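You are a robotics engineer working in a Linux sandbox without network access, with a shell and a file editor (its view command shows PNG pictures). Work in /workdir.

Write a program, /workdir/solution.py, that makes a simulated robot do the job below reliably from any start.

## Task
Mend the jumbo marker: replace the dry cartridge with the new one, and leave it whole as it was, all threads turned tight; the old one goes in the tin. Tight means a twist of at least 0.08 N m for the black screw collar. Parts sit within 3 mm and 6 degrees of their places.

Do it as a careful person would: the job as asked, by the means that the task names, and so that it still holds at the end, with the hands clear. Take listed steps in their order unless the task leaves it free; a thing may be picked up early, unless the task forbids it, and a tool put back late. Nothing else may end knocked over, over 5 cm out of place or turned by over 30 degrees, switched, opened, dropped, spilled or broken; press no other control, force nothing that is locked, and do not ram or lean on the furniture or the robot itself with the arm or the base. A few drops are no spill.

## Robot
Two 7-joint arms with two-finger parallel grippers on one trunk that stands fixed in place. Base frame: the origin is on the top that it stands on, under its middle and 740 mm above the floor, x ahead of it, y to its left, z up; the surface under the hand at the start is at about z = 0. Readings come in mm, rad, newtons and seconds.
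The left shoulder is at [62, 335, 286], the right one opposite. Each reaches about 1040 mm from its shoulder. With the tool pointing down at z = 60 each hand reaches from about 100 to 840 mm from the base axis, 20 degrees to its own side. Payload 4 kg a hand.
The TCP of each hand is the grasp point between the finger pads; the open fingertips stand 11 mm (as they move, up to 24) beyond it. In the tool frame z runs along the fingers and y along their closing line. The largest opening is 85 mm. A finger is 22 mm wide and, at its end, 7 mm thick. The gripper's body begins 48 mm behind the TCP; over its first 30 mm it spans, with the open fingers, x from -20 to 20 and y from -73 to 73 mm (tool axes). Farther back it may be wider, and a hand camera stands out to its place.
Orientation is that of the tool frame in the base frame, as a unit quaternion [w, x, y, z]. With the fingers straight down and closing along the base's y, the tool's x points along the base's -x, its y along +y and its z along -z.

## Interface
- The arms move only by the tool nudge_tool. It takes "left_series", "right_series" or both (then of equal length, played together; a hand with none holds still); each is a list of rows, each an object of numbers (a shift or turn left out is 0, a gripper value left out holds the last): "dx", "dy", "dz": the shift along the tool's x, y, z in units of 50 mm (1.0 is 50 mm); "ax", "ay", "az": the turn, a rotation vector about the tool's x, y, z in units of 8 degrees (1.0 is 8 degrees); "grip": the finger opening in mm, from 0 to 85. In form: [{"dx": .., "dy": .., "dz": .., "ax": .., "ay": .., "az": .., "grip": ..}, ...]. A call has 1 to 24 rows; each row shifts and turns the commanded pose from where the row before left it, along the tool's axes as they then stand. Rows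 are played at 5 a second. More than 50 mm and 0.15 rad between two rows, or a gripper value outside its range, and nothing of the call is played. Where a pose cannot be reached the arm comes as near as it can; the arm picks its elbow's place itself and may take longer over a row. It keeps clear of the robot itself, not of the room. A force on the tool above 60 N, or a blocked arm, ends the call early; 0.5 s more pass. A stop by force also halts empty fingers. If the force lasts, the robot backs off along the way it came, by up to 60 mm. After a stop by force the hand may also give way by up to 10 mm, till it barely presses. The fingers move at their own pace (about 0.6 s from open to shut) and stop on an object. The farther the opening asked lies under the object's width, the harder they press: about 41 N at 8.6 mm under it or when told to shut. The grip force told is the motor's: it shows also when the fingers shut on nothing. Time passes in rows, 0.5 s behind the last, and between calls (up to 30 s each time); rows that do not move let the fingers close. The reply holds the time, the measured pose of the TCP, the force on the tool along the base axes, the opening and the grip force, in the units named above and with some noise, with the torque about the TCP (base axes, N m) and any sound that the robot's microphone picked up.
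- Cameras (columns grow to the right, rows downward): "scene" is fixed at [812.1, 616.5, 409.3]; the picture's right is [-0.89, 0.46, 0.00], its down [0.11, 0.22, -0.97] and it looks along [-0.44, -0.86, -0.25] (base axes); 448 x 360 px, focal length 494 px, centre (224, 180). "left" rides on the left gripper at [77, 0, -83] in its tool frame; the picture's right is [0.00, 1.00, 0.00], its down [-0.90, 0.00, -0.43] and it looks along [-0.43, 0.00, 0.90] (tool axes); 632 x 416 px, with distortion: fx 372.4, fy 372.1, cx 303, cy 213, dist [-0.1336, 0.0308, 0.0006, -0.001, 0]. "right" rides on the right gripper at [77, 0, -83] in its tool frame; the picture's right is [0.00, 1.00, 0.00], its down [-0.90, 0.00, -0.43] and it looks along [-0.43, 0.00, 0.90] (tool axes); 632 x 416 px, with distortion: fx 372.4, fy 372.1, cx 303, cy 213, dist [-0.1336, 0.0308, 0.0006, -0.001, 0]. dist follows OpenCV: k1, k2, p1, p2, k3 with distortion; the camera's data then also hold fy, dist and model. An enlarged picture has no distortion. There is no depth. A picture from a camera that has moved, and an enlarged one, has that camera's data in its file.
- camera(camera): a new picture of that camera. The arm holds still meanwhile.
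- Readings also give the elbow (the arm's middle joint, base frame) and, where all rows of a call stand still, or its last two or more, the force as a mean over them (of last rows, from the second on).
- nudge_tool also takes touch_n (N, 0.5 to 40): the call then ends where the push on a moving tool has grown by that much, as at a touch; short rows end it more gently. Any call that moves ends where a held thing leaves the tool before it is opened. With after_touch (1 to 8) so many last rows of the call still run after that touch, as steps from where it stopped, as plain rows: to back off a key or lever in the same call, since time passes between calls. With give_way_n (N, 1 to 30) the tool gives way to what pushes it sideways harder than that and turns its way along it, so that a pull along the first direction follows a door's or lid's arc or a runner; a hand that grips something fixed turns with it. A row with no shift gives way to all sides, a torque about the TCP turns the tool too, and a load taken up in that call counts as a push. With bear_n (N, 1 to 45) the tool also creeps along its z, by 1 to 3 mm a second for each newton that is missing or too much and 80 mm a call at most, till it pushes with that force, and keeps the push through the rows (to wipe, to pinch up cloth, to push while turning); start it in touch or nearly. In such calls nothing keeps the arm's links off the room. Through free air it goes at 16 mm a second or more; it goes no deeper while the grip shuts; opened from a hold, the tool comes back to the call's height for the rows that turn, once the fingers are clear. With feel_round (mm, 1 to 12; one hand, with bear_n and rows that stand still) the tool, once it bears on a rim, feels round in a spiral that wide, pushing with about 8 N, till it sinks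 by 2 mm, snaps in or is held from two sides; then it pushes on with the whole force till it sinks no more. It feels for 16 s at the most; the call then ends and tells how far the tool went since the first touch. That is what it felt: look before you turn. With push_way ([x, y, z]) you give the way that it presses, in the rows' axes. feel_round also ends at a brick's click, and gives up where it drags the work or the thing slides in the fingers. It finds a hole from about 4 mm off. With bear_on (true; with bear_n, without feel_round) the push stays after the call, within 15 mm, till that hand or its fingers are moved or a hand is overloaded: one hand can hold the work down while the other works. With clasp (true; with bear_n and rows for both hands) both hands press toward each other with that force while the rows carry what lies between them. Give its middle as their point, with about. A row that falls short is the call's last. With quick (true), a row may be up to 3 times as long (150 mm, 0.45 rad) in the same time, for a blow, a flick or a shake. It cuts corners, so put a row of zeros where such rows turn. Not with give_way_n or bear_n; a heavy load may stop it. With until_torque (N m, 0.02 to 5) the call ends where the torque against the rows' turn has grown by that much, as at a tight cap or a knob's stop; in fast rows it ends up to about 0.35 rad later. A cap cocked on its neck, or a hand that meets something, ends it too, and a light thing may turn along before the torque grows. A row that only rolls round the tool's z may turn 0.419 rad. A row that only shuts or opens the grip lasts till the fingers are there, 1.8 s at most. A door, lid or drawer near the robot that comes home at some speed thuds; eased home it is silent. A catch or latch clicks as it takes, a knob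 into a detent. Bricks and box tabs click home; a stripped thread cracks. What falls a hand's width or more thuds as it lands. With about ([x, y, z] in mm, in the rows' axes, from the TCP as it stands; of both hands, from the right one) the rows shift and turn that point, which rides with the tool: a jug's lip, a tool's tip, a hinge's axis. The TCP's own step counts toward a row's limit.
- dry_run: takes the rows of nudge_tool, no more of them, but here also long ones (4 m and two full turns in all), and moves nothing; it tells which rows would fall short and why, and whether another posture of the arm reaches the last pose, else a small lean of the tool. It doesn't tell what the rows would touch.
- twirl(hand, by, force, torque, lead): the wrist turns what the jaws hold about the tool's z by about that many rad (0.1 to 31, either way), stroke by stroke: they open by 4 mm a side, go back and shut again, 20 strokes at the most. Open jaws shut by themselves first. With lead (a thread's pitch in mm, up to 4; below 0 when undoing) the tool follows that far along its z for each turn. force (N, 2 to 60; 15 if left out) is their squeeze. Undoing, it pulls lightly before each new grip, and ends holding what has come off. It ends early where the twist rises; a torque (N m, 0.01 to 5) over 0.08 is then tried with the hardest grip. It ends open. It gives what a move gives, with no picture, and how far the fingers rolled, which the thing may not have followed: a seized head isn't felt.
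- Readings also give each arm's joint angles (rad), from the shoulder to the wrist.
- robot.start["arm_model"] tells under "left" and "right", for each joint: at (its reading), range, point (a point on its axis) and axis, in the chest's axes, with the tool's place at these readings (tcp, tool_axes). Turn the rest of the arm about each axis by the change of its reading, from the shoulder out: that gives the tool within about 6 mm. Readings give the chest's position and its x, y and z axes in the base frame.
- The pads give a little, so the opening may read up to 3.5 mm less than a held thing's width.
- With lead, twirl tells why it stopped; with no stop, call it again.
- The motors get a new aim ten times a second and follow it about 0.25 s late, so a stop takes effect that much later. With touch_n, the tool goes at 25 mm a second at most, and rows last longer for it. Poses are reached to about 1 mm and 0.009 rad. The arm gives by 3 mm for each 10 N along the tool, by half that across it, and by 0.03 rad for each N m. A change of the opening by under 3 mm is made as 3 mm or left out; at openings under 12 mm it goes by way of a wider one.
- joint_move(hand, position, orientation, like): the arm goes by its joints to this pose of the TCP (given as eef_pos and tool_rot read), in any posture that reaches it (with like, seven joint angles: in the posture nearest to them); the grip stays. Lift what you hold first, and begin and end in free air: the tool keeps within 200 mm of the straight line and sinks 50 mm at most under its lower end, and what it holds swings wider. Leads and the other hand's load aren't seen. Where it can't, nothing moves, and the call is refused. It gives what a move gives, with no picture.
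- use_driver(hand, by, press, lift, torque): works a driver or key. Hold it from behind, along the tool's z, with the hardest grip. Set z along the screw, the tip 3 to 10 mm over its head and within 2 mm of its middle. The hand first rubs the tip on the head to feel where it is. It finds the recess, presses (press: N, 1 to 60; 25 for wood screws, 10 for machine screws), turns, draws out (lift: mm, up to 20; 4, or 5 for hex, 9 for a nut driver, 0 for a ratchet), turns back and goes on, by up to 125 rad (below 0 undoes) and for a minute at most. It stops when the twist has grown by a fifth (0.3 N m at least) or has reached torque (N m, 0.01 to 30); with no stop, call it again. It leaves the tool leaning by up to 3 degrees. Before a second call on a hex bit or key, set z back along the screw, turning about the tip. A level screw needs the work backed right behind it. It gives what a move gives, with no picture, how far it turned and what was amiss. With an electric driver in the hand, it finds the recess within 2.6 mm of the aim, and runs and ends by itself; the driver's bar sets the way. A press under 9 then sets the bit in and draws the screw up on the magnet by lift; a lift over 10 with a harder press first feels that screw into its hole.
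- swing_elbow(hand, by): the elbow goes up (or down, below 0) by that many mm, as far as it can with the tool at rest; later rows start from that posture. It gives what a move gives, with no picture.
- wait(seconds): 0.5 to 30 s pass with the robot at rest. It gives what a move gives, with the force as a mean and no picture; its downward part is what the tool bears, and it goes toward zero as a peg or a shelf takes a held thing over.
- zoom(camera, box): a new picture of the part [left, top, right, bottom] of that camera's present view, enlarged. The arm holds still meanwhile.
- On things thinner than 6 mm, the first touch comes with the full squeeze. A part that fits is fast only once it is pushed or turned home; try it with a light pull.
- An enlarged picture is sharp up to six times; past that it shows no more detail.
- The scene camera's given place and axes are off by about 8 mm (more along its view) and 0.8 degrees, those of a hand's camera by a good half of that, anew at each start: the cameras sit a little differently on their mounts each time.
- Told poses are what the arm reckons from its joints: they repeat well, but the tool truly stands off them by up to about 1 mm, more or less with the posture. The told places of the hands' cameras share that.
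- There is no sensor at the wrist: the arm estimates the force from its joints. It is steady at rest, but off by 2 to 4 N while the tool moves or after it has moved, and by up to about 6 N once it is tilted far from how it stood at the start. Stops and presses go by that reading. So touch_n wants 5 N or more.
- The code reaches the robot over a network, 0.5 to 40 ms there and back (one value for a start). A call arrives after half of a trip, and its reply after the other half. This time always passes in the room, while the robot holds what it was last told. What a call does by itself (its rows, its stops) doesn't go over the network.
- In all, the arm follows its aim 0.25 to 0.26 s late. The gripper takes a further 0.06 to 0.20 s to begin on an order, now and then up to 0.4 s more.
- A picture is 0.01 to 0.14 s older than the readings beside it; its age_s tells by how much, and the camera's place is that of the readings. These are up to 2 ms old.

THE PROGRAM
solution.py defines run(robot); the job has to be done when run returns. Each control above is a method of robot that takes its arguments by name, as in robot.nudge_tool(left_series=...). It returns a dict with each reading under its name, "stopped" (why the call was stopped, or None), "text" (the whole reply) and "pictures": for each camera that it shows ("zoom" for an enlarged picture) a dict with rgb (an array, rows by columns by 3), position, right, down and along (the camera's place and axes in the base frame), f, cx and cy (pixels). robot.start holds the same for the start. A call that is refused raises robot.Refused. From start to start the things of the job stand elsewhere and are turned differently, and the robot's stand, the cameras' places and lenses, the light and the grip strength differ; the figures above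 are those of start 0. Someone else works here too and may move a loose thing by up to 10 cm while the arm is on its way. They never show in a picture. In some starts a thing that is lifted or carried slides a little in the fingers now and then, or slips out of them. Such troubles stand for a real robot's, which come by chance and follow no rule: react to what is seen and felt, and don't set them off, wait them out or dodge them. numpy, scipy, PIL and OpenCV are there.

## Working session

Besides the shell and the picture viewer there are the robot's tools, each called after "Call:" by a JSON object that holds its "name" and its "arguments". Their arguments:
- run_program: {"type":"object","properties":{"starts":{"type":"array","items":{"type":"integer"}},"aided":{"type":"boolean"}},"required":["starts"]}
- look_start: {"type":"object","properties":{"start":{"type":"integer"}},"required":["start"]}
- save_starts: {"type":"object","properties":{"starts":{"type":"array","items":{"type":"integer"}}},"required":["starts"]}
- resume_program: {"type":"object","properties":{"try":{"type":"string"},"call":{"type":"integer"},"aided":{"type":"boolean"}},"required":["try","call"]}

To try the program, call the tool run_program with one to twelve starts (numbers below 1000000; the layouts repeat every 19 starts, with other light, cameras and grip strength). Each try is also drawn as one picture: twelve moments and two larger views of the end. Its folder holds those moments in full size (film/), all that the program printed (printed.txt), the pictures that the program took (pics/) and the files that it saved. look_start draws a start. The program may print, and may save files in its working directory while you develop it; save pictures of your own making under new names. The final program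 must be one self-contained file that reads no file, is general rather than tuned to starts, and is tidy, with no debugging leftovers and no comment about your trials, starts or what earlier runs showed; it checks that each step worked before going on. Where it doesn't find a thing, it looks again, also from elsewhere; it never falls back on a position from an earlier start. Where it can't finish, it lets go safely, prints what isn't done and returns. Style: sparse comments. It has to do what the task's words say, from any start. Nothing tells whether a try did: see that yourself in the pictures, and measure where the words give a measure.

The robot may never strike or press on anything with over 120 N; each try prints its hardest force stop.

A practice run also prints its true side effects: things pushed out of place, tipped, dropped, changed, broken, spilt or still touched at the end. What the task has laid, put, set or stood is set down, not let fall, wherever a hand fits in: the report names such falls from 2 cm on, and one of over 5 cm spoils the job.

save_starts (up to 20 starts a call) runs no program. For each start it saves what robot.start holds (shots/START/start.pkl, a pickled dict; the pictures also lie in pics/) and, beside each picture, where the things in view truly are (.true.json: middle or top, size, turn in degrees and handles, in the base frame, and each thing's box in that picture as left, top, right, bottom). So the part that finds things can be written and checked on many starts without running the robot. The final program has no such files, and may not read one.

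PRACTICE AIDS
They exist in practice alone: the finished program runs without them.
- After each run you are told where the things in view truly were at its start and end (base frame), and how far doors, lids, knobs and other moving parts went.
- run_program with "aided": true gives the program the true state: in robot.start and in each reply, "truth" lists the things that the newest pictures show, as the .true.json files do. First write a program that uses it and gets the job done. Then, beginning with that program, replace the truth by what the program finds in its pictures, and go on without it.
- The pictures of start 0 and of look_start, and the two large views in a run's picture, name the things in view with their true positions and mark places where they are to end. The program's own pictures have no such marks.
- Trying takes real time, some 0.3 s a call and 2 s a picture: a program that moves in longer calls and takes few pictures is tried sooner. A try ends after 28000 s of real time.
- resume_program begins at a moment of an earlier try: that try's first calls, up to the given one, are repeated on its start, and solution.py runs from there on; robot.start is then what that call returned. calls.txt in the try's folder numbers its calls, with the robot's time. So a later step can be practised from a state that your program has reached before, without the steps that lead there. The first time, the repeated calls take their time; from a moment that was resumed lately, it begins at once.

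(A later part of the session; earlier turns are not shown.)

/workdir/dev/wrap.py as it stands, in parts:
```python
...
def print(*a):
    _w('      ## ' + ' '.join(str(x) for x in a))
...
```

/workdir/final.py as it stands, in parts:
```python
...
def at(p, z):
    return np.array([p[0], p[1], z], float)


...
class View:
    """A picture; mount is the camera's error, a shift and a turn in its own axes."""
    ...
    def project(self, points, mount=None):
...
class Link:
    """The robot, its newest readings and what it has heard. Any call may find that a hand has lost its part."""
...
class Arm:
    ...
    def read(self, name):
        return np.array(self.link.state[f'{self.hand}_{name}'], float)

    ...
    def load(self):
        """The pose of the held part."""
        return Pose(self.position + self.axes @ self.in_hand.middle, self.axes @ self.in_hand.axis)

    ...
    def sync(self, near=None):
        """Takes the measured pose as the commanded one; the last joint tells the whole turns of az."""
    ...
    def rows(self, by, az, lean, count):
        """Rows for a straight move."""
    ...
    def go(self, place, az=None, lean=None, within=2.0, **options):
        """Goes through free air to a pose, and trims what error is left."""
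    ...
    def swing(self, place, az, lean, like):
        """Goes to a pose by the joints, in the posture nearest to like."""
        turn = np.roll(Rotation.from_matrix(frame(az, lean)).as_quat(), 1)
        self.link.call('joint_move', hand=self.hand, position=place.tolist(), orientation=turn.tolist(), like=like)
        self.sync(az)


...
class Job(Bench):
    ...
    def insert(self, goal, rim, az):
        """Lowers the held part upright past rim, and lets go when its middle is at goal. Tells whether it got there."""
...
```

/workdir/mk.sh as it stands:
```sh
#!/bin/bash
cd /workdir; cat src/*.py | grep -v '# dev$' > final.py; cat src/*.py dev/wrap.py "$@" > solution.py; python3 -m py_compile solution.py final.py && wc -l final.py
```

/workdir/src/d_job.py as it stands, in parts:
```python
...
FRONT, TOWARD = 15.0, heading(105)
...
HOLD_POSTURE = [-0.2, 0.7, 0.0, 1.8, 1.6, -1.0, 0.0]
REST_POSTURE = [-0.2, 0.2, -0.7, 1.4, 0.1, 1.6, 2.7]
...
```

```bash
cd /workdir && ls runs/025_start7 runs/025_start7/film | head -40; grep -n "joi" runs/02[345]_start*/log.txt | cut -c1-200; sed -n 1,12p runs/025_start7/calls.txt | cut -c1-250
```

```text
runs/025_start7:
calls.txt
film
film.png
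log.txt
pics
printed.txt
solution.py

runs/025_start7/film:
00_0s.png
01_18s.png
02_40s.png
03_56s.png
04_77s.png
05_97s.png
06_126s.png
07_144s.png
08_173s.png
09_202s.png
10_227s.png
11_267s.png
runs/023_start17/log.txt:21:18 joi r t35 [413.1,-95.9,299.8] az-75.0 ln-79.7 F[0.4,0.7,0.6] Tz-0.07 w85.0 g0 oz270.0 oT0.05 
runs/023_start17/log.txt:184:165 joi r t269 [413.5,-95.6,300.8] az-74.9 ln-80.1 F[0.3,0.8,0.0] Tz-0.01 w85.0 g0 oz270.4 oT0.04 
runs/023_start2/log.txt:21:18 joi r t32 [517.9,-145.0,300.1] az-75.0 ln-79.7 F[-0.2,0.2,-2.0] Tz-0.09 w85.1 g0 oz270.2 oT-0.01 
runs/023_start2/log.txt:186:167 joi r t248 [518.4,-145.1,299.9] az-74.9 ln-79.8 F[0.6,-0.8,-0.1] Tz0.05 w85.1 g0 oz269.5 oT0.03 
runs/023_start22/log.txt:20:17 joi r t32 [468.0,-144.2,300.0] az-75.2 ln-80.1 F[-0.5,-0.2,3.0] Tz0.18 w85.2 g0 oz270.2 oT0.08 
runs/023_start22/log.txt:193:174 joi r t247 [468.2,-144.5,300.1] az-75.2 ln-79.9 F[-2.0,-0.3,2.6] Tz0.0 w85.2 g0 oz270.6 oT-0.02    {NEW(491,200,222,90,0)}
runs/024_start17/log.txt:21:18 joi r t34 [412.8,-95.9,300.2] az-75.0 ln-80.0 F[-0.5,0.4,0.2] Tz-0.2 w85.0 g0 oz270.1 oT0.09 
runs/024_start17/log.txt:183:164 joi r t262 [413.3,-95.7,300.2] az-75.0 ln-80.1 F[-0.5,1.0,0.3] Tz-0.02 w85.0 g0 oz269.1 oT0.09 
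runs/024_start2/log.txt:21:18 joi r t33 [518.0,-144.9,299.7] az-75.3 ln-79.8 F[1.8,-0.7,-1.6] Tz0.01 w85.1 g0 oz269.6 oT0.05 
runs/024_start2/log.txt:192:173 joi r t256 [518.4,-145.7,300.6] az-75.1 ln-80.0 F[1.9,-2.3,-1.5] Tz-0.06 w85.1 g0 oz270.2 oT-0.05 
runs/024_start22/log.txt:20:17 joi r t33 [468.1,-144.6,299.5] az-75.3 ln-80.2 F[-0.9,-1.5,3.5] Tz0.17 w85.2 g0 oz269.8 oT-0.05 
runs/024_start22/log.txt:187:168 joi r t246 [468.6,-144.5,300.1] az-74.8 ln-80.0 F[-2.4,-1.6,3.9] Tz-0.08 w85.2 g0 oz269.7 oT-0.1 
runs/025_start1/log.txt:21:17 joi r t33 [468.2,-144.6,300.1] az-75.1 ln-79.8 F[1.8,0.7,-3.0] Tz0.32 w85.2 g0 oz270.1 oT0.05 
runs/025_start1/log.txt:189:169 joi r t250 [468.8,-144.7,300.4] az-74.7 ln-79.9 F[0.2,0.9,-2.7] Tz0.17 w85.2 g0 oz270.9 oT0.17 
runs/025_start2/log.txt:22:18 joi r t32 [518.4,-145.0,299.8] az-74.8 ln-80.0 F[-0.6,-0.1,-1.8] Tz-0.02 w85.1 g0 oz270.1 oT0.06 
runs/025_start2/log.txt:187:167 joi r t244 [517.9,-145.4,300.5] az-75.2 ln-79.7 F[0.9,-1.7,-0.6] Tz-0.07 w85.1 g0 oz270.1 oT-0.08    {NEW(540,200,222,90,0)}
runs/025_start2/log.txt:346:308 joi r t466 [380.2,-400.2,329.6] az-0.2 ln0.1 F[1.5,-0.5,-1.5] Tz0.14 w50.0 g0 oz209.9 oT-0.01 
runs/025_start2/log.txt:382:340 joi r t508 [518.0,-144.9,299.9] az-75.0 ln-80.2 F[3.1,-1.1,1.7] Tz0.4 w50.0 g0 oz269.2 oT-0.02    {CAP(539,201,260,90,0)}
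runs/025_start3/log.txt:21:17 joi r t33 [468.0,-144.9,300.2] az-75.1 ln-80.0 F[2.8,-1.3,0.7] Tz0.1 w85.2 g0 oz269.6 oT0.09 
runs/025_start3/log.txt:189:169 joi r t253 [468.0,-146.3,299.8] az-75.2 ln-79.9 F[3.1,-2.4,1.6] Tz0.11 w85.2 g0 oz270.1 oT0.15 
runs/025_start4/log.txt:21:17 joi r t35 [470.0,-144.2,300.0] az-75.2 ln-80.2 F[1.7,0.4,1.4] Tz0.15 w85.1 g0 oz269.8 oT-0.04 
runs/025_start4/log.txt:194:174 joi r t260 [469.5,-144.1,299.6] az-74.9 ln-80.2 F[1.3,1.2,1.2] Tz0.02 w85.1 g0 oz270.0 oT-0.06 
runs/025_start4/log.txt:245:219 joi r t321 [380.5,-399.9,330.3] az-0.1 ln0.2 F[0.4,-0.8,0.4] Tz0.05 w50.7 g0 oz209.7 oT0.03 
runs/025_start4/log.txt:281:250 joi r t349 [380.4,-399.7,330.2] az-0.1 ln0.2 F[0.0,1.1,-0.9] Tz0.04 w50.7 g0 oz209.3 oT-0.04 
runs/025_start4/log.txt:318:282 joi r t383 [380.5,-399.7,330.2] az-0.1 ln0.1 F[0.4,-0.4,0.0] Tz0.11 w50.7 g0 oz210.1 oT0.01 
runs/025_start4/log.txt:365:322 joi r t424 [379.9,-399.8,330.1] az-0.1 ln0.2 F[0.2,-0.4,-0.1] Tz0.09 w50.7 g0 oz210.5 oT-0.02 
runs/025_start4/log.txt:413:363 joi r t468 [379.8,-399.6,330.1] az-0.1 ln0.1 F[0.5,-1.1,-0.7] Tz0.05 w50.7 g0 oz210.1 oT0.02 
runs/025_start4/log.txt:460:403 joi r t508 [379.8,-399.8,330.1] az-0.1 ln0.1 F[0.5,-0.4,0.0] Tz0.0 w50.7 g0 oz209.7 oT-0.01 
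runs/025_start5/log.txt:22:18 joi r t34 [469.1,-94.5,300.2] az-74.8 ln-79.9 F[3.0,-0.3,-2.7] Tz0.39 w85.1 g0 oz270.1 oT-0.12 
runs/025_start5/log.txt:111:99 joi r t185 [379.9,-399.7,330.2] az-0.1 ln0.0 F[0.3,0.6,0.2] Tz0.18 w49.6 g0 oz209.9 oT-0.02 
runs/025_start5/log.txt:137:122 joi r t215 [469.0,-94.3,300.3] az-75.2 ln-80.1 F[2.0,-0.9,-2.7] Tz0.26 w49.6 g0 oz270.6 oT-0.13 
runs/025_start5/log.txt:214:191 joi r t301 [468.3,-94.6,299.6] az-75.2 ln-79.9 F[0.8,-0.6,-2.9] Tz0.1 w85.1 g0 oz269.5 oT0.0 
runs/025_start6/log.txt:21:17 joi r t31 [467.7,-94.8,299.8] az-74.9 ln-80.0 F[0.8,-0.4,4.0] Tz0.02 w85.3 g0 oz270.2 oT0.05 
runs/025_start6/log.txt:192:172 joint_move REFUSED it found no way there; nothing moved
runs/025_start7/log.txt:22:18 joi r t34 [519.0,-145.3,300.4] az-74.8 ln-80.0 F[-1.1,-0.3,0.3] Tz-0.14 w85.3 g0 oz270.4 oT-0.04 
runs/025_start7/log.txt:178:160 joi r t246 [380.1,-399.9,330.4] az0.0 ln0.0 F[0.5,0.1,-0.7] Tz-0.05 w34.0 g0 oz301.5 oT-0.03 
runs/025_start7/log.txt:224:201 nud r t267 [434.3,-100.4,276.2] az88.4 ln0.3 F[-0.6,-0.4,-0.8] Tz-0.07 w85.3 g0 oz328.4 oT-0.04  >> right hand out of reach, approached as far as the arm can: row 1 (ro
runs/025_start8/log.txt:21:17 joi r t30 [469.4,-144.7,300.1] az-75.2 ln-79.9 F[1.6,-0.3,-3.3] Tz-0.04 w85.1 g0 oz269.8 oT-0.05 
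runs/025_start8/log.txt:195:175 joi r t252 [469.0,-143.9,299.1] az-75.1 ln-80.1 F[2.3,0.3,-2.6] Tz0.09 w85.1 g0 oz271.0 oT-0.13 
runs/025_start8/log.txt:216:192 joint_move REFUSED it found no way there; nothing moved
1 2.2 s nudge_tool
2 2.2 s camera
3 3.1 s nudge_tool
4 4.0 s nudge_tool
5 4.0 s camera
6 6.7 s nudge_tool
7 6.7 s camera
8 8.9 s nudge_tool
9 9.0 s camera
10 11.2 s nudge_tool
11 11.3 s camera
12 12.6 s nudge_tool
```

```bash
cd /workdir && python3 -c "
import pickle,numpy as np
np.set_printoptions(precision=3,suppress=True)
s=pickle.load(open('shots/7/start.pkl','rb'))
print(s.keys())
for h in ('left','right'):
    m=s['arm_model'][h]
    print(h, type(m))
    print(m)
for n in range(0,38):
    try:
        s=pickle.load(open(f'shots/{n}/start.pkl','rb'))
        print(n, s['pictures']['scene']['position'], s['left_eef_pos'], s['right_eef_pos'], s['right_joint angles'], s['chest position'])
    except Exception as e: print(n, e)
" 2>&1 | cut -c1-1800
```

```text
dict_keys(['stopped', 'text', 'clock', 'left_eef_pos', 'left_tool_rot', 'left_force', 'left_ft_torque', 'left_width', 'left_grasp_force', 'left_joint angles', 'left_elbow', 'right_eef_pos', 'right_tool_rot', 'right_force', 'right_ft_torque', 'right_width', 'right_grasp_force', 'right_joint angles', 'right_elbow', 'chest position', 'chest axes', 'pictures', 'arm_model'])
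left <class 'dict'>
{'at': [-0.0665, 0.34383, -0.73094, 1.48144, 0.22986, 1.40359, 2.46807], 'range': [[-3.05433, 3.05433], [-2.19911, 2.19911], [-3.05433, 3.05433], [0.03491, 2.53073], [-3.05433, 3.05433], [-2.04204, 2.04204], [-3.05433, 3.05433]], 'point': [[60.0, 330.0, -128.3], [59.6, 335.4, 0.0], [130.0, 346.4, 198.1], [197.1, 346.2, 397.6], [354.1, 213.0, 364.4], [435.6, 147.7, 346.8], [435.5, 147.4, 179.4]], 'axis': [[0.0, 0.0, -1.0], [-0.0665, 0.9978, 0.0], [0.3364, 0.0224, 0.9415], [0.5776, 0.7847, -0.2251], [0.7708, -0.615, -0.166], [0.6236, 0.7817, -0.0004], [0.0001, -0.0006, -1.0]], 'slides': [False, False, False, False, False, False, False], 'tcp': [435.5, 147.4, 37.3], 'tool_axes': [[-1.0, -0.0001, -0.0001], [-0.0001, 1.0, -0.0006], [0.0001, -0.0006, -1.0]]}
right <class 'dict'>
{'at': [0.24312, 0.10332, -0.38903, 1.47672, 0.03927, 1.56888, 2.51083], 'range': [[-3.05433, 3.05433], [-2.19911, 2.19911], [-3.05433, 3.05433], [0.03491, 2.53073], [-3.05433, 3.05433], [-2.04204, 2.04204], [-3.05433, 3.05433]], 'point': [[60.0, -330.0, -128.3], [61.3, -335.2, 0.0], [83.9, -336.2, 209.3], [101.2, -325.8, 418.8], [265.8, -197.8, 418.7], [351.3, -135.2, 418.6], [351.2, -135.1, 251.1]], 'axis': [[0.0, 0.0, 1.0], [-0.2408, 0.9706, 0.0], [-0.1001, -0.0248, -0.9947], [-0.589, 0.8072, 0.0391], [-0.8078, -0.5895, 0.0016], [-0.5895, 0.8078, -0.0002], [-0.0004, 0.0, 1.0]], 'slides': [False, False, False, False, False, False, False], 'tcp': [351.3, -135.1, 109.1], 'tool_axes': [[-1.0, 0.0004, -0.0004], [0.0004, 1.0, 0.0], [0.0004, 0.0, -1.0]]}
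0 [812.1 616.5 409.3] [335.2, 170.7, 386.5] [412.5, -203.1, 388.6] [-0.213, 0.199, -0.698, 1.424, 0.127, 1.564, 2.665] [-0.0, 0.1, 285.8]
1 [951.9 581.3 357.1] [352.6, 131.7, 397.1] [328.3, -183.4, 374.3] [0.466, -0.017, -0.03, 1.66, 0.0, 1.499, 2.646] [0.1, -0.1, 286.0]
2 [1026.1  506.7  393.5] [435.9, 145.7, 325.7] [479.6, -255.7, 335.4] [-0.555, 0.525, -1.22, 1.414, 0.49, 1.534, 2.508] [-0.1, -0.1, 285.8]
3 [940.4 567.7 352.3] [437.8, 140.6, 330.3] [346.5, -146.2, 395.3] [0.152, 0.082, -0.457, 1.499, 0.037, 1.569, 2.532] [-0.1, 0.1, 285.8]
4 [845.5 561.7 492.5] [345.2, 149.3, 391.1] [355.6, -121.7, 402.1] [0.267, 0.134, -0.405, 1.422, 0.052, 1.597, 2.473] [0.1, 0.2, 285.7]
5 [1056.5 -508.2  455.6] [413.5, 201.6, 359.0] [441.0, -128.4, 317.7] [0.031, 0.367, -0.658, 1.454, 0.225, 1.398, 2.445] [-0.2, 0.1, 285.8]
6 [903.1 572.9 490.8] [336.6, 167.6, 421.6] [431.6, -159.6, 351.8] [-0.127, 0.316, -0.778, 1.431, 0.222, 1.484, 2.496] [0.0, 0.1, 285.7]
7 [731.9 643.1 487.2] [435.5, 147.4, 323.1] [351.3, -135.0, 394.8] [0.243, 0.103, -0.389, 1.477, 0.04, 1.569, 2.512] [0.1, 0.1, 286.0]
8 [794.7 626.8 401.2] [349.2, 139.4, 420.8] [415.5, -196.7, 380.1] [-0.525, 0.41, -1.335, 1.424, 0.4, 1.613, 2.368] [-0.2, 0.1, 286.0]
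9 [1032.   528.7  363.4] [410.2, 207.9, 358.8] [351.6, -133.7, 396.1] [0.225, 0.108, -0.415, 1.468, 0.044, 1.576, 2.503] [0.0, -0.1, 285.8]
10 [963.6 525.3 438.1] [428.7, 166.3, 354.8] [330.1, -180.6, 419.7] [0.517, -0.012, 0.017, 1.51, -0.002, 1.642, 2.641] [0.1, -0.1, 285.6]
11 [832.5 665.4 411.2] [338.6, 163.2, 411.7] [443.4, -121.6, 322.3] [0.044, 0.38, -0.668, 1.424, 0.236, 1.419, 2.428] [0.1, -0.0, 285.9]
12 [950.8 954.6 477.3] [361.4, 106.1, 401.6] [480.9, -252.8, 324.1] [-0.579, 0.606, -1.347, 1.438, 0.59, 1.553, 2.41] [-0.0, 0.1, 285.9]
13 [ 806.4 1018.8  409.2] [355.4, 123.6, 367.0] [350.4, -136.8, 405.4] [0.188, 0.103, -0.45, 1.447, 0.045, 1.6, 2.508] [-0.1, 0.0, 285.7]
14 [974.5 515.3 496.9] [430.0, 162.3, 355.0] [344.9, -149.9, 386.9] [0.145, 0.075, -0.452, 1.534, 0.033, 1.541, 2.545] [-0.0, 0.0, 285.7]
15 [912.9 607.1 390.1] [435.2, 148.4, 360.9] [483.1, -248.8, 330.9] [-0.515, 0.518, -1.168, 1.41, 0.473, 1.517, 2.515] [0.0, -0.0, 285.9]
16 [1230.6  765.2  454.5] [435.7, 144.9, 335.0] [337.2, -166.8, 422.0] [0.382, 0.024, -0.152, 1.466, 0.003, 1.651, 2.609] [0.2, 0.2, 285.8]
17 [1246.6  -67.1  453.3] [339.3, 161.8, 408.1] [498.9, -335.6, 244.1] [0.756, 0.593, 1.246, 1.642, -0.576, 1.332, -2.559] [0.1, -0.0, 285.8]
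18 [946.7 548.6 441. ] [362.3, 102.2, 418.3] [382.2, -255.4, 351.4] [2.168, -0.555, 1.299, 1.695, 0.532, 1.606, 2.25] [-0.0, -0.1, 285.8]
19 [619.8 680.5 425.5] [414.1, 200.0, 337.9] [429.3, -164.6, 330.9] [-0.122, 0.309, -0.744, 1.501, 0.213, 1.415, 2.512] [0.1, 0.1, 285.9]
20 [928.2 549.3 503.9] [336.9, 167.7, 403.7] [477.5, -259.8, 336.7] [-0.578, 0.527, -1.243, 1.419, 0.497, 1.541, 2.506] [-0.0, 0.1, 285.6]
21 [978.7 585.7 382.9] [343.6, 155.2, 422.1] [406.5, -215.1, 358.7] [-0.593, 0.319, -1.234, 1.532, 0.302, 1.504, 2.496] [-0.0, -0.1, 285.7]
22 [867.8 617.2 337.8] [424.2, 178.1, 380.7] [349.3, -140.4, 415.9] [0.166, 0.098, -0.468, 1.419, 0.047, 1.634, 2.519] [0.0, -0.1, 285.7]
23 [896.6 521.  508.9] [350.8, 136.3, 400.4] [428.7, -165.7, 361.9] [0.038, 0.255, -0.506, 1.421, 0.122, 1.497, 2.602] [0.1, -0.1, 285.9]
24 [1047.2  972.2  447.2] [383.7, 253.4, 377.2] [353.9, -128.1, 369.1] [0.164, 0.131, -0.503, 1.538, 0.063, 1.489, 2.473] [-0.1, -0.0, 285.8]
25 [938.5 636.7 398.2] [460.5, 288.6, 327.3] [444.2, -115.9, 320.7] [0.077, 0.384, -0.639, 1.415, 0.227, 1.415, 2.428] [-0.0, -0.0, 285.8]
26 [1072.1  491.1  337.4] [358.9, 113.6, 405.2] [478.1, -258.6, 321.0] [-0.447, 0.414, -0.922, 1.463, 0.33, 1.428, 2.66] [0.2, -0.1, 285.8]
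27 [969.4 474.  504.9] [344.9, 149.6, 409.8] [341.0, -158.9, 415.7] [0.302, 0.044, -0.255, 1.468, 0.012, 1.63, 2.587] [-0.2, 0.0, 285.7]
28 [825.6 641.5 458.2] [423.9, 178.2, 357.5] [430.5, -160.9, 324.2] [-0.127, 0.325, -0.766, 1.51, 0.225, 1.4, 2.492] [-0.1, -0.1, 285.9]
29 [1183.8  781.3  530.9] [438.4, 136.6, 315.3] [435.8, -147.4, 336.3] [-0.03, 0.325, -0.674, 1.447, 0.202, 1.438, 2.492] [-0.0, -0.1, 285.8]
30 [1004.5  545.6  405.1] [335.2, 170.4, 382.2] [437.1, -140.5, 344.2] [-0.012, 0.335, -0.681, 1.41, 0.209, 1.468, 2.478] [0.0, 0.1, 285.7]
31 [837.4 583.6 535.5] [350.6, 136.1, 394.2] [312.0, -210.4, 409.5] [1.445, -0.168, 0.833, 1.63, 0.124, 1.625, 2.529] [-0.2, -0.1, 285.8]
32 [786.7 643.6 439.4] [412.6, 201.2, 381.2] [413.8, -200.7, 329.2] [-0.23, 0.23, -0.728, 1.588, 0.155, 1.382, 2.628] [0.2, 0.0, 285.8]
33 [1035.4  863.1  640.2] [426.1, 173.0, 318.7] [422.7, -181.4, 343.0] [-0.346, 0.34, -1.025, 1.501, 0.29, 1.463, 2.457] [0.1, -0.1, 285.8]
34 [820.3 658.3 388.6] [358.4, 114.9, 393.5] [332.2, -176.3, 422.0] [0.513, -0.002, 0.003, 1.494, 0.0, 1.649, 2.632] [0.0, -0.0, 285.9]
35 [1017.3  500.5  373.7] [419.6, 189.2, 354.1] [354.5, -125.2, 379.3] [0.251, 0.127, -0.408, 1.501, 0.051, 1.524, 2.482] [-0.0, 0.1, 285.8]
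36 [1527.9  -37.7  703.4] [332.2, 176.9, 418.9] [499.1, -335.2, 244.4] [0.703, 0.531, 1.115, 1.641, -0.494, 1.283, -2.639] [0.1, 0.1, 285.8]
37 [920.9 541.5 504.8] [370.9, 65.7, 388.8] [475.4, -263.3, 334.5] [-0.627, 0.611, -1.407, 1.433, 0.6, 1.59, 2.41] [-0.1, 0.1, 285.9]
```

View /workdir/runs/025_start7/film.png

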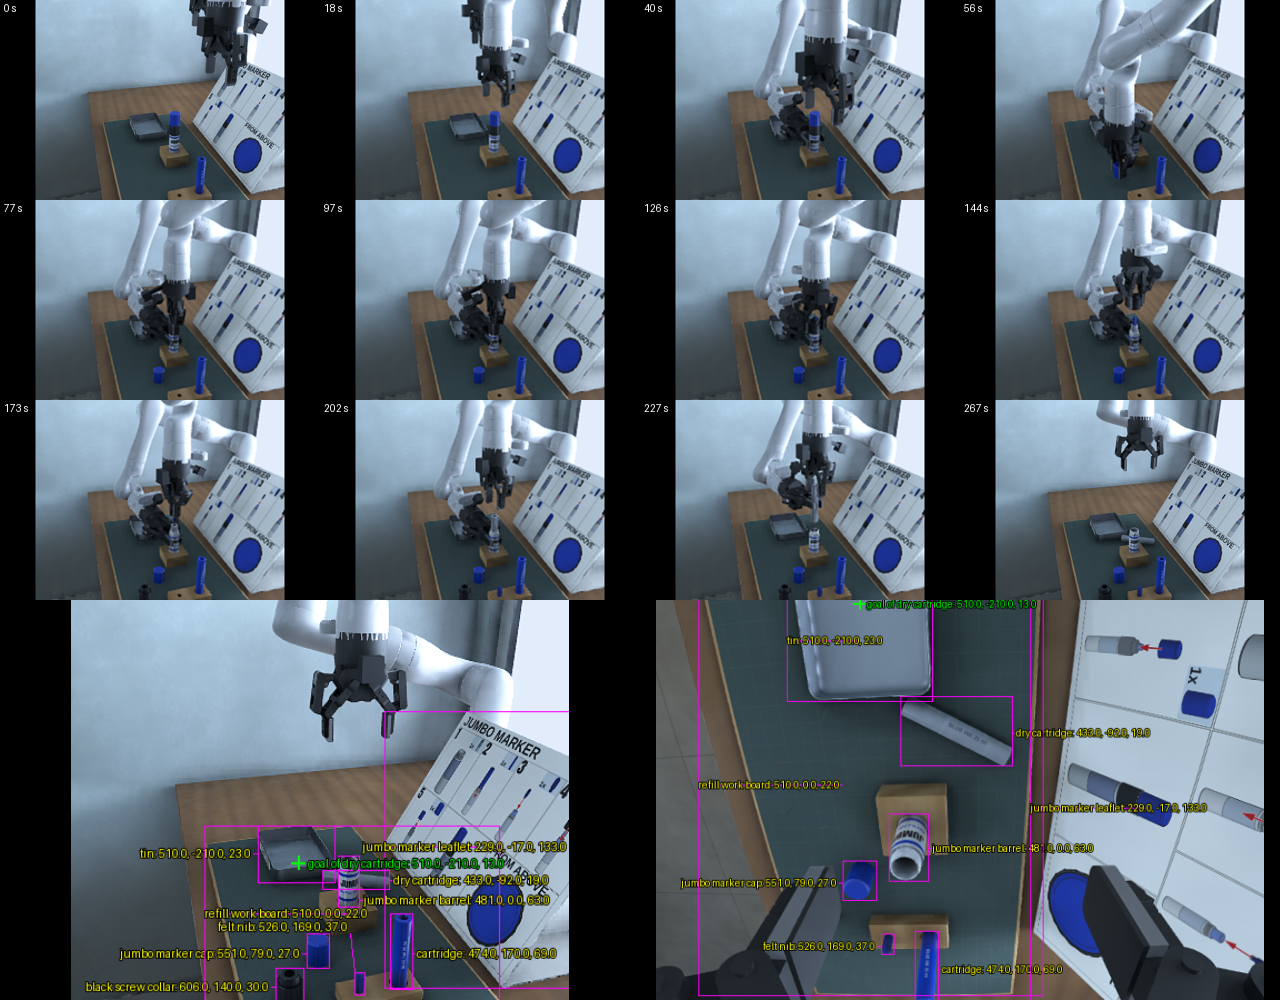

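```bash
cd /workdir && cat > dev/q2.py <<'EOF'


def probe(robot):
    link = Link(robot); left, right = link.arms
    right.sync(-70.); left.sync(15.)
    def J(tag): print(tag, right.position, round(right.az), round(right.lean), right.read('joint angles'), right.read('elbow'))
    J('start')
    post = np.array([430., 50, 0])
    def sw(tag, *a):
        try: right.swing(*a); J(tag + ' ok')
        except robot.Refused as e: print(tag, 'refused', e)
    tgt = at(post, 300) - 150 * TOWARD
    print(robot.dry_run(right_series=right.rows(tgt - right.goal, -75, -80, 16))['text'][:300])
    right.go(tgt, -75, -80); J('rows')
    right.go(at(post, 130) - 130 * TOWARD); J('rows2')
    right.go(at(post, 92) - 60 * TOWARD); J('rows3')
    right.go(at(post, 130) - 130 * TOWARD)
    right.go(tgt); J('up')
    sw('same', tgt, -75, -80, HOLD_POSTURE)
    right.go(np.array([380., -400, 330]), -75, 0); J('rest by rows')
    right.go(np.array([380., -400, 330]), 0, 0); J('rest by rows az0')
    sw('rest', np.array([380., -400, 330]), 0, 0, REST_POSTURE)
    sw('hold', tgt, -75, -80, HOLD_POSTURE)
    sw('rest', np.array([380., -400, 330]), 0, 0, REST_POSTURE)
    right.go(np.array([380., -400, 330]), -75, 0); J('az-75')
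    print(robot.dry_run(right_series=right.rows(tgt - right.goal, -75, -80, 16))['text'][:300])
    right.go(tgt, -75, -80); J('rows')
    right.go(at(post, 130) - 130 * TOWARD); J('rows2')
    right.go(at(post, 92) - 60 * TOWARD); J('rows3')
_run = probe
EOF
./mk.sh dev/q2.py
```

```text
1119 final.py
```

Call:
{"name": "resume_program", "arguments": {"try": "025_start6", "call": 171, "aided": true}}

```text
start 6: the program ran to its end; ended at 289 s after 17 calls; force stops 0; side effects: ink cartridge is still touched; picture: runs/026_start6/film.png
truly, at the start (base frame, mm): cartridge middle [424.0, 220.0, 69.0], turned 90.0 degrees; black screw collar middle [430.0, 50.0, 122.0], turned 90.0 degrees; jumbo marker cap middle [430.0, 50.0, 150.0], turned 90.0 degrees; tin top [460.0, -160.0, 13.0], turned 90.0 degrees; tin middle [460.0, -160.0, 23.0], turned 90.0 degrees; jumbo marker barrel middle [430.0, 50.0, 63.0], turned 90.0 degrees; jumbo marker leaflet middle [180.0, 9.0, 133.0], turned 87.0 degrees; refill work board middle [460.0, 50.0, 22.0], turned 90.0 degrees
truly, at the end (base frame, mm): cartridge middle [490.0, 250.0, 222.0], turned 90.0 degrees; felt nib middle [476.0, 221.0, 37.0], turned 90.0 degrees; black screw collar middle [554.0, 189.0, 30.0], turned -150.0 degrees; jumbo marker cap middle [500.0, 130.0, 27.0], turned 90.0 degrees; dry cartridge middle [460.0, -159.0, 23.0], turned 22.0 degrees; tin top [459.0, -160.0, 13.0], turned 90.0 degrees; jumbo marker barrel middle [429.0, 50.0, 63.0], turned 90.0 degrees; refill work board middle [459.0, 50.0, 22.0], turned 90.0 degrees; tin middle [459.0, -160.0, 23.0], turned 90.0 degrees; jumbo marker leaflet middle [180.0, 9.0, 133.0], turned 87.0 degrees
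```

```bash
cd /workdir && cat runs/026_start6/log.txt | cut -c1-420
```

```text
start   {NEW(490,250,222,90,0) COL(554,189,30,-150,0) CAP(500,130,27,90,0) TIN(459,-160,23,90,0) BAR(429,50,63,90,0) BOARD(459,50,22,90,0) LEAF(180,9,133,87,0)}
      ## start [ 460.  -157.4  300.4] -68 0 [ 0.81  0.34  0.57  1.51  2.96 -1.34 -1.41] [ 163.  -231.9  682.1]
1 dry r
      ## every row is in reach
2 nud r t248 [468.4,-94.8,299.6] az-74.9 ln-80.3 F[-0.3,-1.2,2.7] Tz0.02 w85.3 g0 oz270.5 oT0.04 
      ## rows [468.4 -94.8 299.6] -75 -80 [ 0.02  0.76  0.23  1.69  1.9  -1.8  -0.6 ] [ 350.9 -330.1  590.1]
3 nud r t250 [462.5,-75.1,129.8] az-75.0 ln-80.3 F[-0.2,-1.2,3.6] Tz-0.19 w85.3 g0 oz270.5 oT0.03 
      ## rows2 [462.5 -75.1 129.8] -75 -80 [ 0.04  1.1   0.18  1.69  1.87 -1.67 -0.29] [ 435.8 -322.   473.9]
4 nud r t252 [444.3,-7.0,92.4] az-74.9 ln-80.2 F[-0.7,-2.6,2.8] Tz-0.17 w85.3 g0 oz270.5 oT0.05 
      ## rows3 [444.3  -7.   92.4] -75 -80 [ 0.14  1.17  0.13  1.72  1.75 -1.56 -0.23] [ 444.9 -279.1  448.9]
5 nud r t253 [462.7,-74.2,130.3] az-74.8 ln-80.2 F[0.7,-1.6,2.3] Tz0.06 w85.3 g0 oz270.4 oT0.07 
6 nud r t256 [469.1,-95.1,299.7] az-74.9 ln-80.2 F[-0.5,0.6,1.2] Tz-0.28 w85.3 g0 oz270.5 oT0.07 
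      ## up [469.1 -95.1 299.7] -75 -80 [ 0.02  0.76  0.22  1.69  1.9  -1.8  -0.61] [ 351.  -330.1  590. ]
7 joi r t257 [469.4,-95.3,299.2] az-74.9 ln-79.9 F[0.8,-3.0,1.5] Tz-0.08 w85.3 g0 oz270.4 oT0.07 
      ## same ok [469.4 -95.3 299.2] -75 -80 [-0.2   0.76 -0.12  1.68  2.02 -1.61 -0.68] [ 343.2 -392.9  590.9]
8 nud r t262 [379.2,-399.8,329.6] az-75.2 ln-0.3 F[0.9,1.2,-0.9] Tz0.04 w85.3 g0 oz270.4 oT0.08 
      ## rest by rows [ 379.2 -399.8  329.6] -75 0 [ 1.07  0.07  1.41  1.77  3.06 -1.36 -0.96] [  87.1 -303.1  705.1]
9 nud r t264 [379.0,-398.8,329.3] az-0.1 ln-0.0 F[0.9,1.0,-0.4] Tz-0.08 w85.3 g0 oz270.4 oT0.08 
      ## rest by rows az0 [ 379.  -398.8  329.3] 0 0 [ 1.06  0.07  1.38  1.77  3.07 -1.36  0.34] [  87.1 -303.1  705.1]
10 joint_move REFUSED it found no way there; nothing moved
      ## rest refused it found no way there; nothing moved
11 joi r t269 [469.0,-95.1,299.2] az-74.9 ln-79.9 F[-1.4,-2.4,2.3] Tz-0.44 w85.3 g0 oz270.4 oT0.09 
      ## hold ok [469.  -95.1 299.2] -75 -80 [-0.21  0.76 -0.13  1.68  2.03 -1.61 -0.68] [ 341.9 -394.1  590.8]
12 joi r t281 [379.9,-400.0,329.3] az0.0 ln0.2 F[-0.2,0.8,1.4] Tz0.1 w85.3 g0 oz270.4 oT0.09 
      ## rest ok [ 379.9 -400.   329.3] 0 0 [-1.37  0.4  -1.58  1.71  0.4   1.44  2.88] [  79.1 -487.1  676. ]
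13 nud r t283 [380.7,-399.5,330.8] az-75.0 ln-0.1 F[-1.4,-0.3,-0.8] Tz0.02 w85.3 g0 oz270.5 oT0.09 
      ## az-75 [ 380.7 -399.5  330.8] -75 0 [-1.25  0.18 -1.2   1.71  0.17  1.38  1.86] [  73.1 -399.   700.8]
14 dry r
      ## every row is in reach
15 nud r t286 [468.5,-95.3,300.1] az-75.1 ln-80.1 F[0.2,-1.8,0.7] Tz-0.06 w85.3 g0 oz270.4 oT0.06 
      ## rows [468.5 -95.3 300.1] -75 -80 [-0.75  1.17 -1.23  1.66 -0.4   1.03  1.88] [ 335.1 -598.9  456.3]
16 nud r t288 [462.8,-75.6,129.5] az-75.1 ln-80.3 F[-0.6,-1.7,3.5] Tz-0.17 w85.3 g0 oz270.6 oT0.06 
      ## rows2 [462.8 -75.6 129.5] -75 -80 [-0.67  1.48 -1.07  1.67 -0.26  0.88  2.09] [ 382.  -597.9  329.2]
17 nud r t289 [444.2,-8.0,91.7] az-75.0 ln-80.2 F[0.1,-0.9,4.0] Tz0.14 w85.3 g0 oz270.4 oT0.06 
      ## rows3 [444.2  -8.   91.7] -75 -80 [-0.56  1.58 -1.07  1.7  -0.26  0.7   2.13] [ 411.9 -559.9  287. ]
```

```bash
cd /workdir && cat dev/load.py | head -30; cat > dev/t_room.py <<'EOF'
import pickle, numpy as np, cv2, sys
sys.path.insert(0,'/workdir'); import final as F
tiles=[]
for n in range(19):
    s=pickle.load(open(f'shots/{n}/start.pkl','rb'))
    v=F.View(s['pictures']['scene']); im=np.ascontiguousarray(s['pictures']['scene']['rgb'][...,::-1])
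    for y,c in ((-400,(0,255,0)),(-600,(0,255,255)),(-800,(0,0,255))):
        p=v.project(np.array([[x,y,0.] for x in range(0,801,100)])).astype(np.int32)
        cv2.polylines(im,[p],False,c,1)
    cv2.putText(im,str(n),(5,20),0,0.7,(0,0,255),2)
    tiles.append(cv2.resize(im,(336,270)))
tiles.append(np.zeros_like(tiles[0]))
cv2.imwrite('v/room.png',np.vstack([np.hstack(tiles[i:i+5]) for i in range(0,20,5)]))
EOF
python3 dev/t_room.py
```

```text
import json,glob,sys,re
exec(''.join(open(f).read() for f in sorted(glob.glob('/workdir/src/*.py'))))
np.set_printoptions(precision=2, suppress=True, linewidth=170)
def pic(f):
    d = json.load(open(f[:-4]+'.json')); d['rgb'] = cv2.imread(f)[..., ::-1]; return d
```

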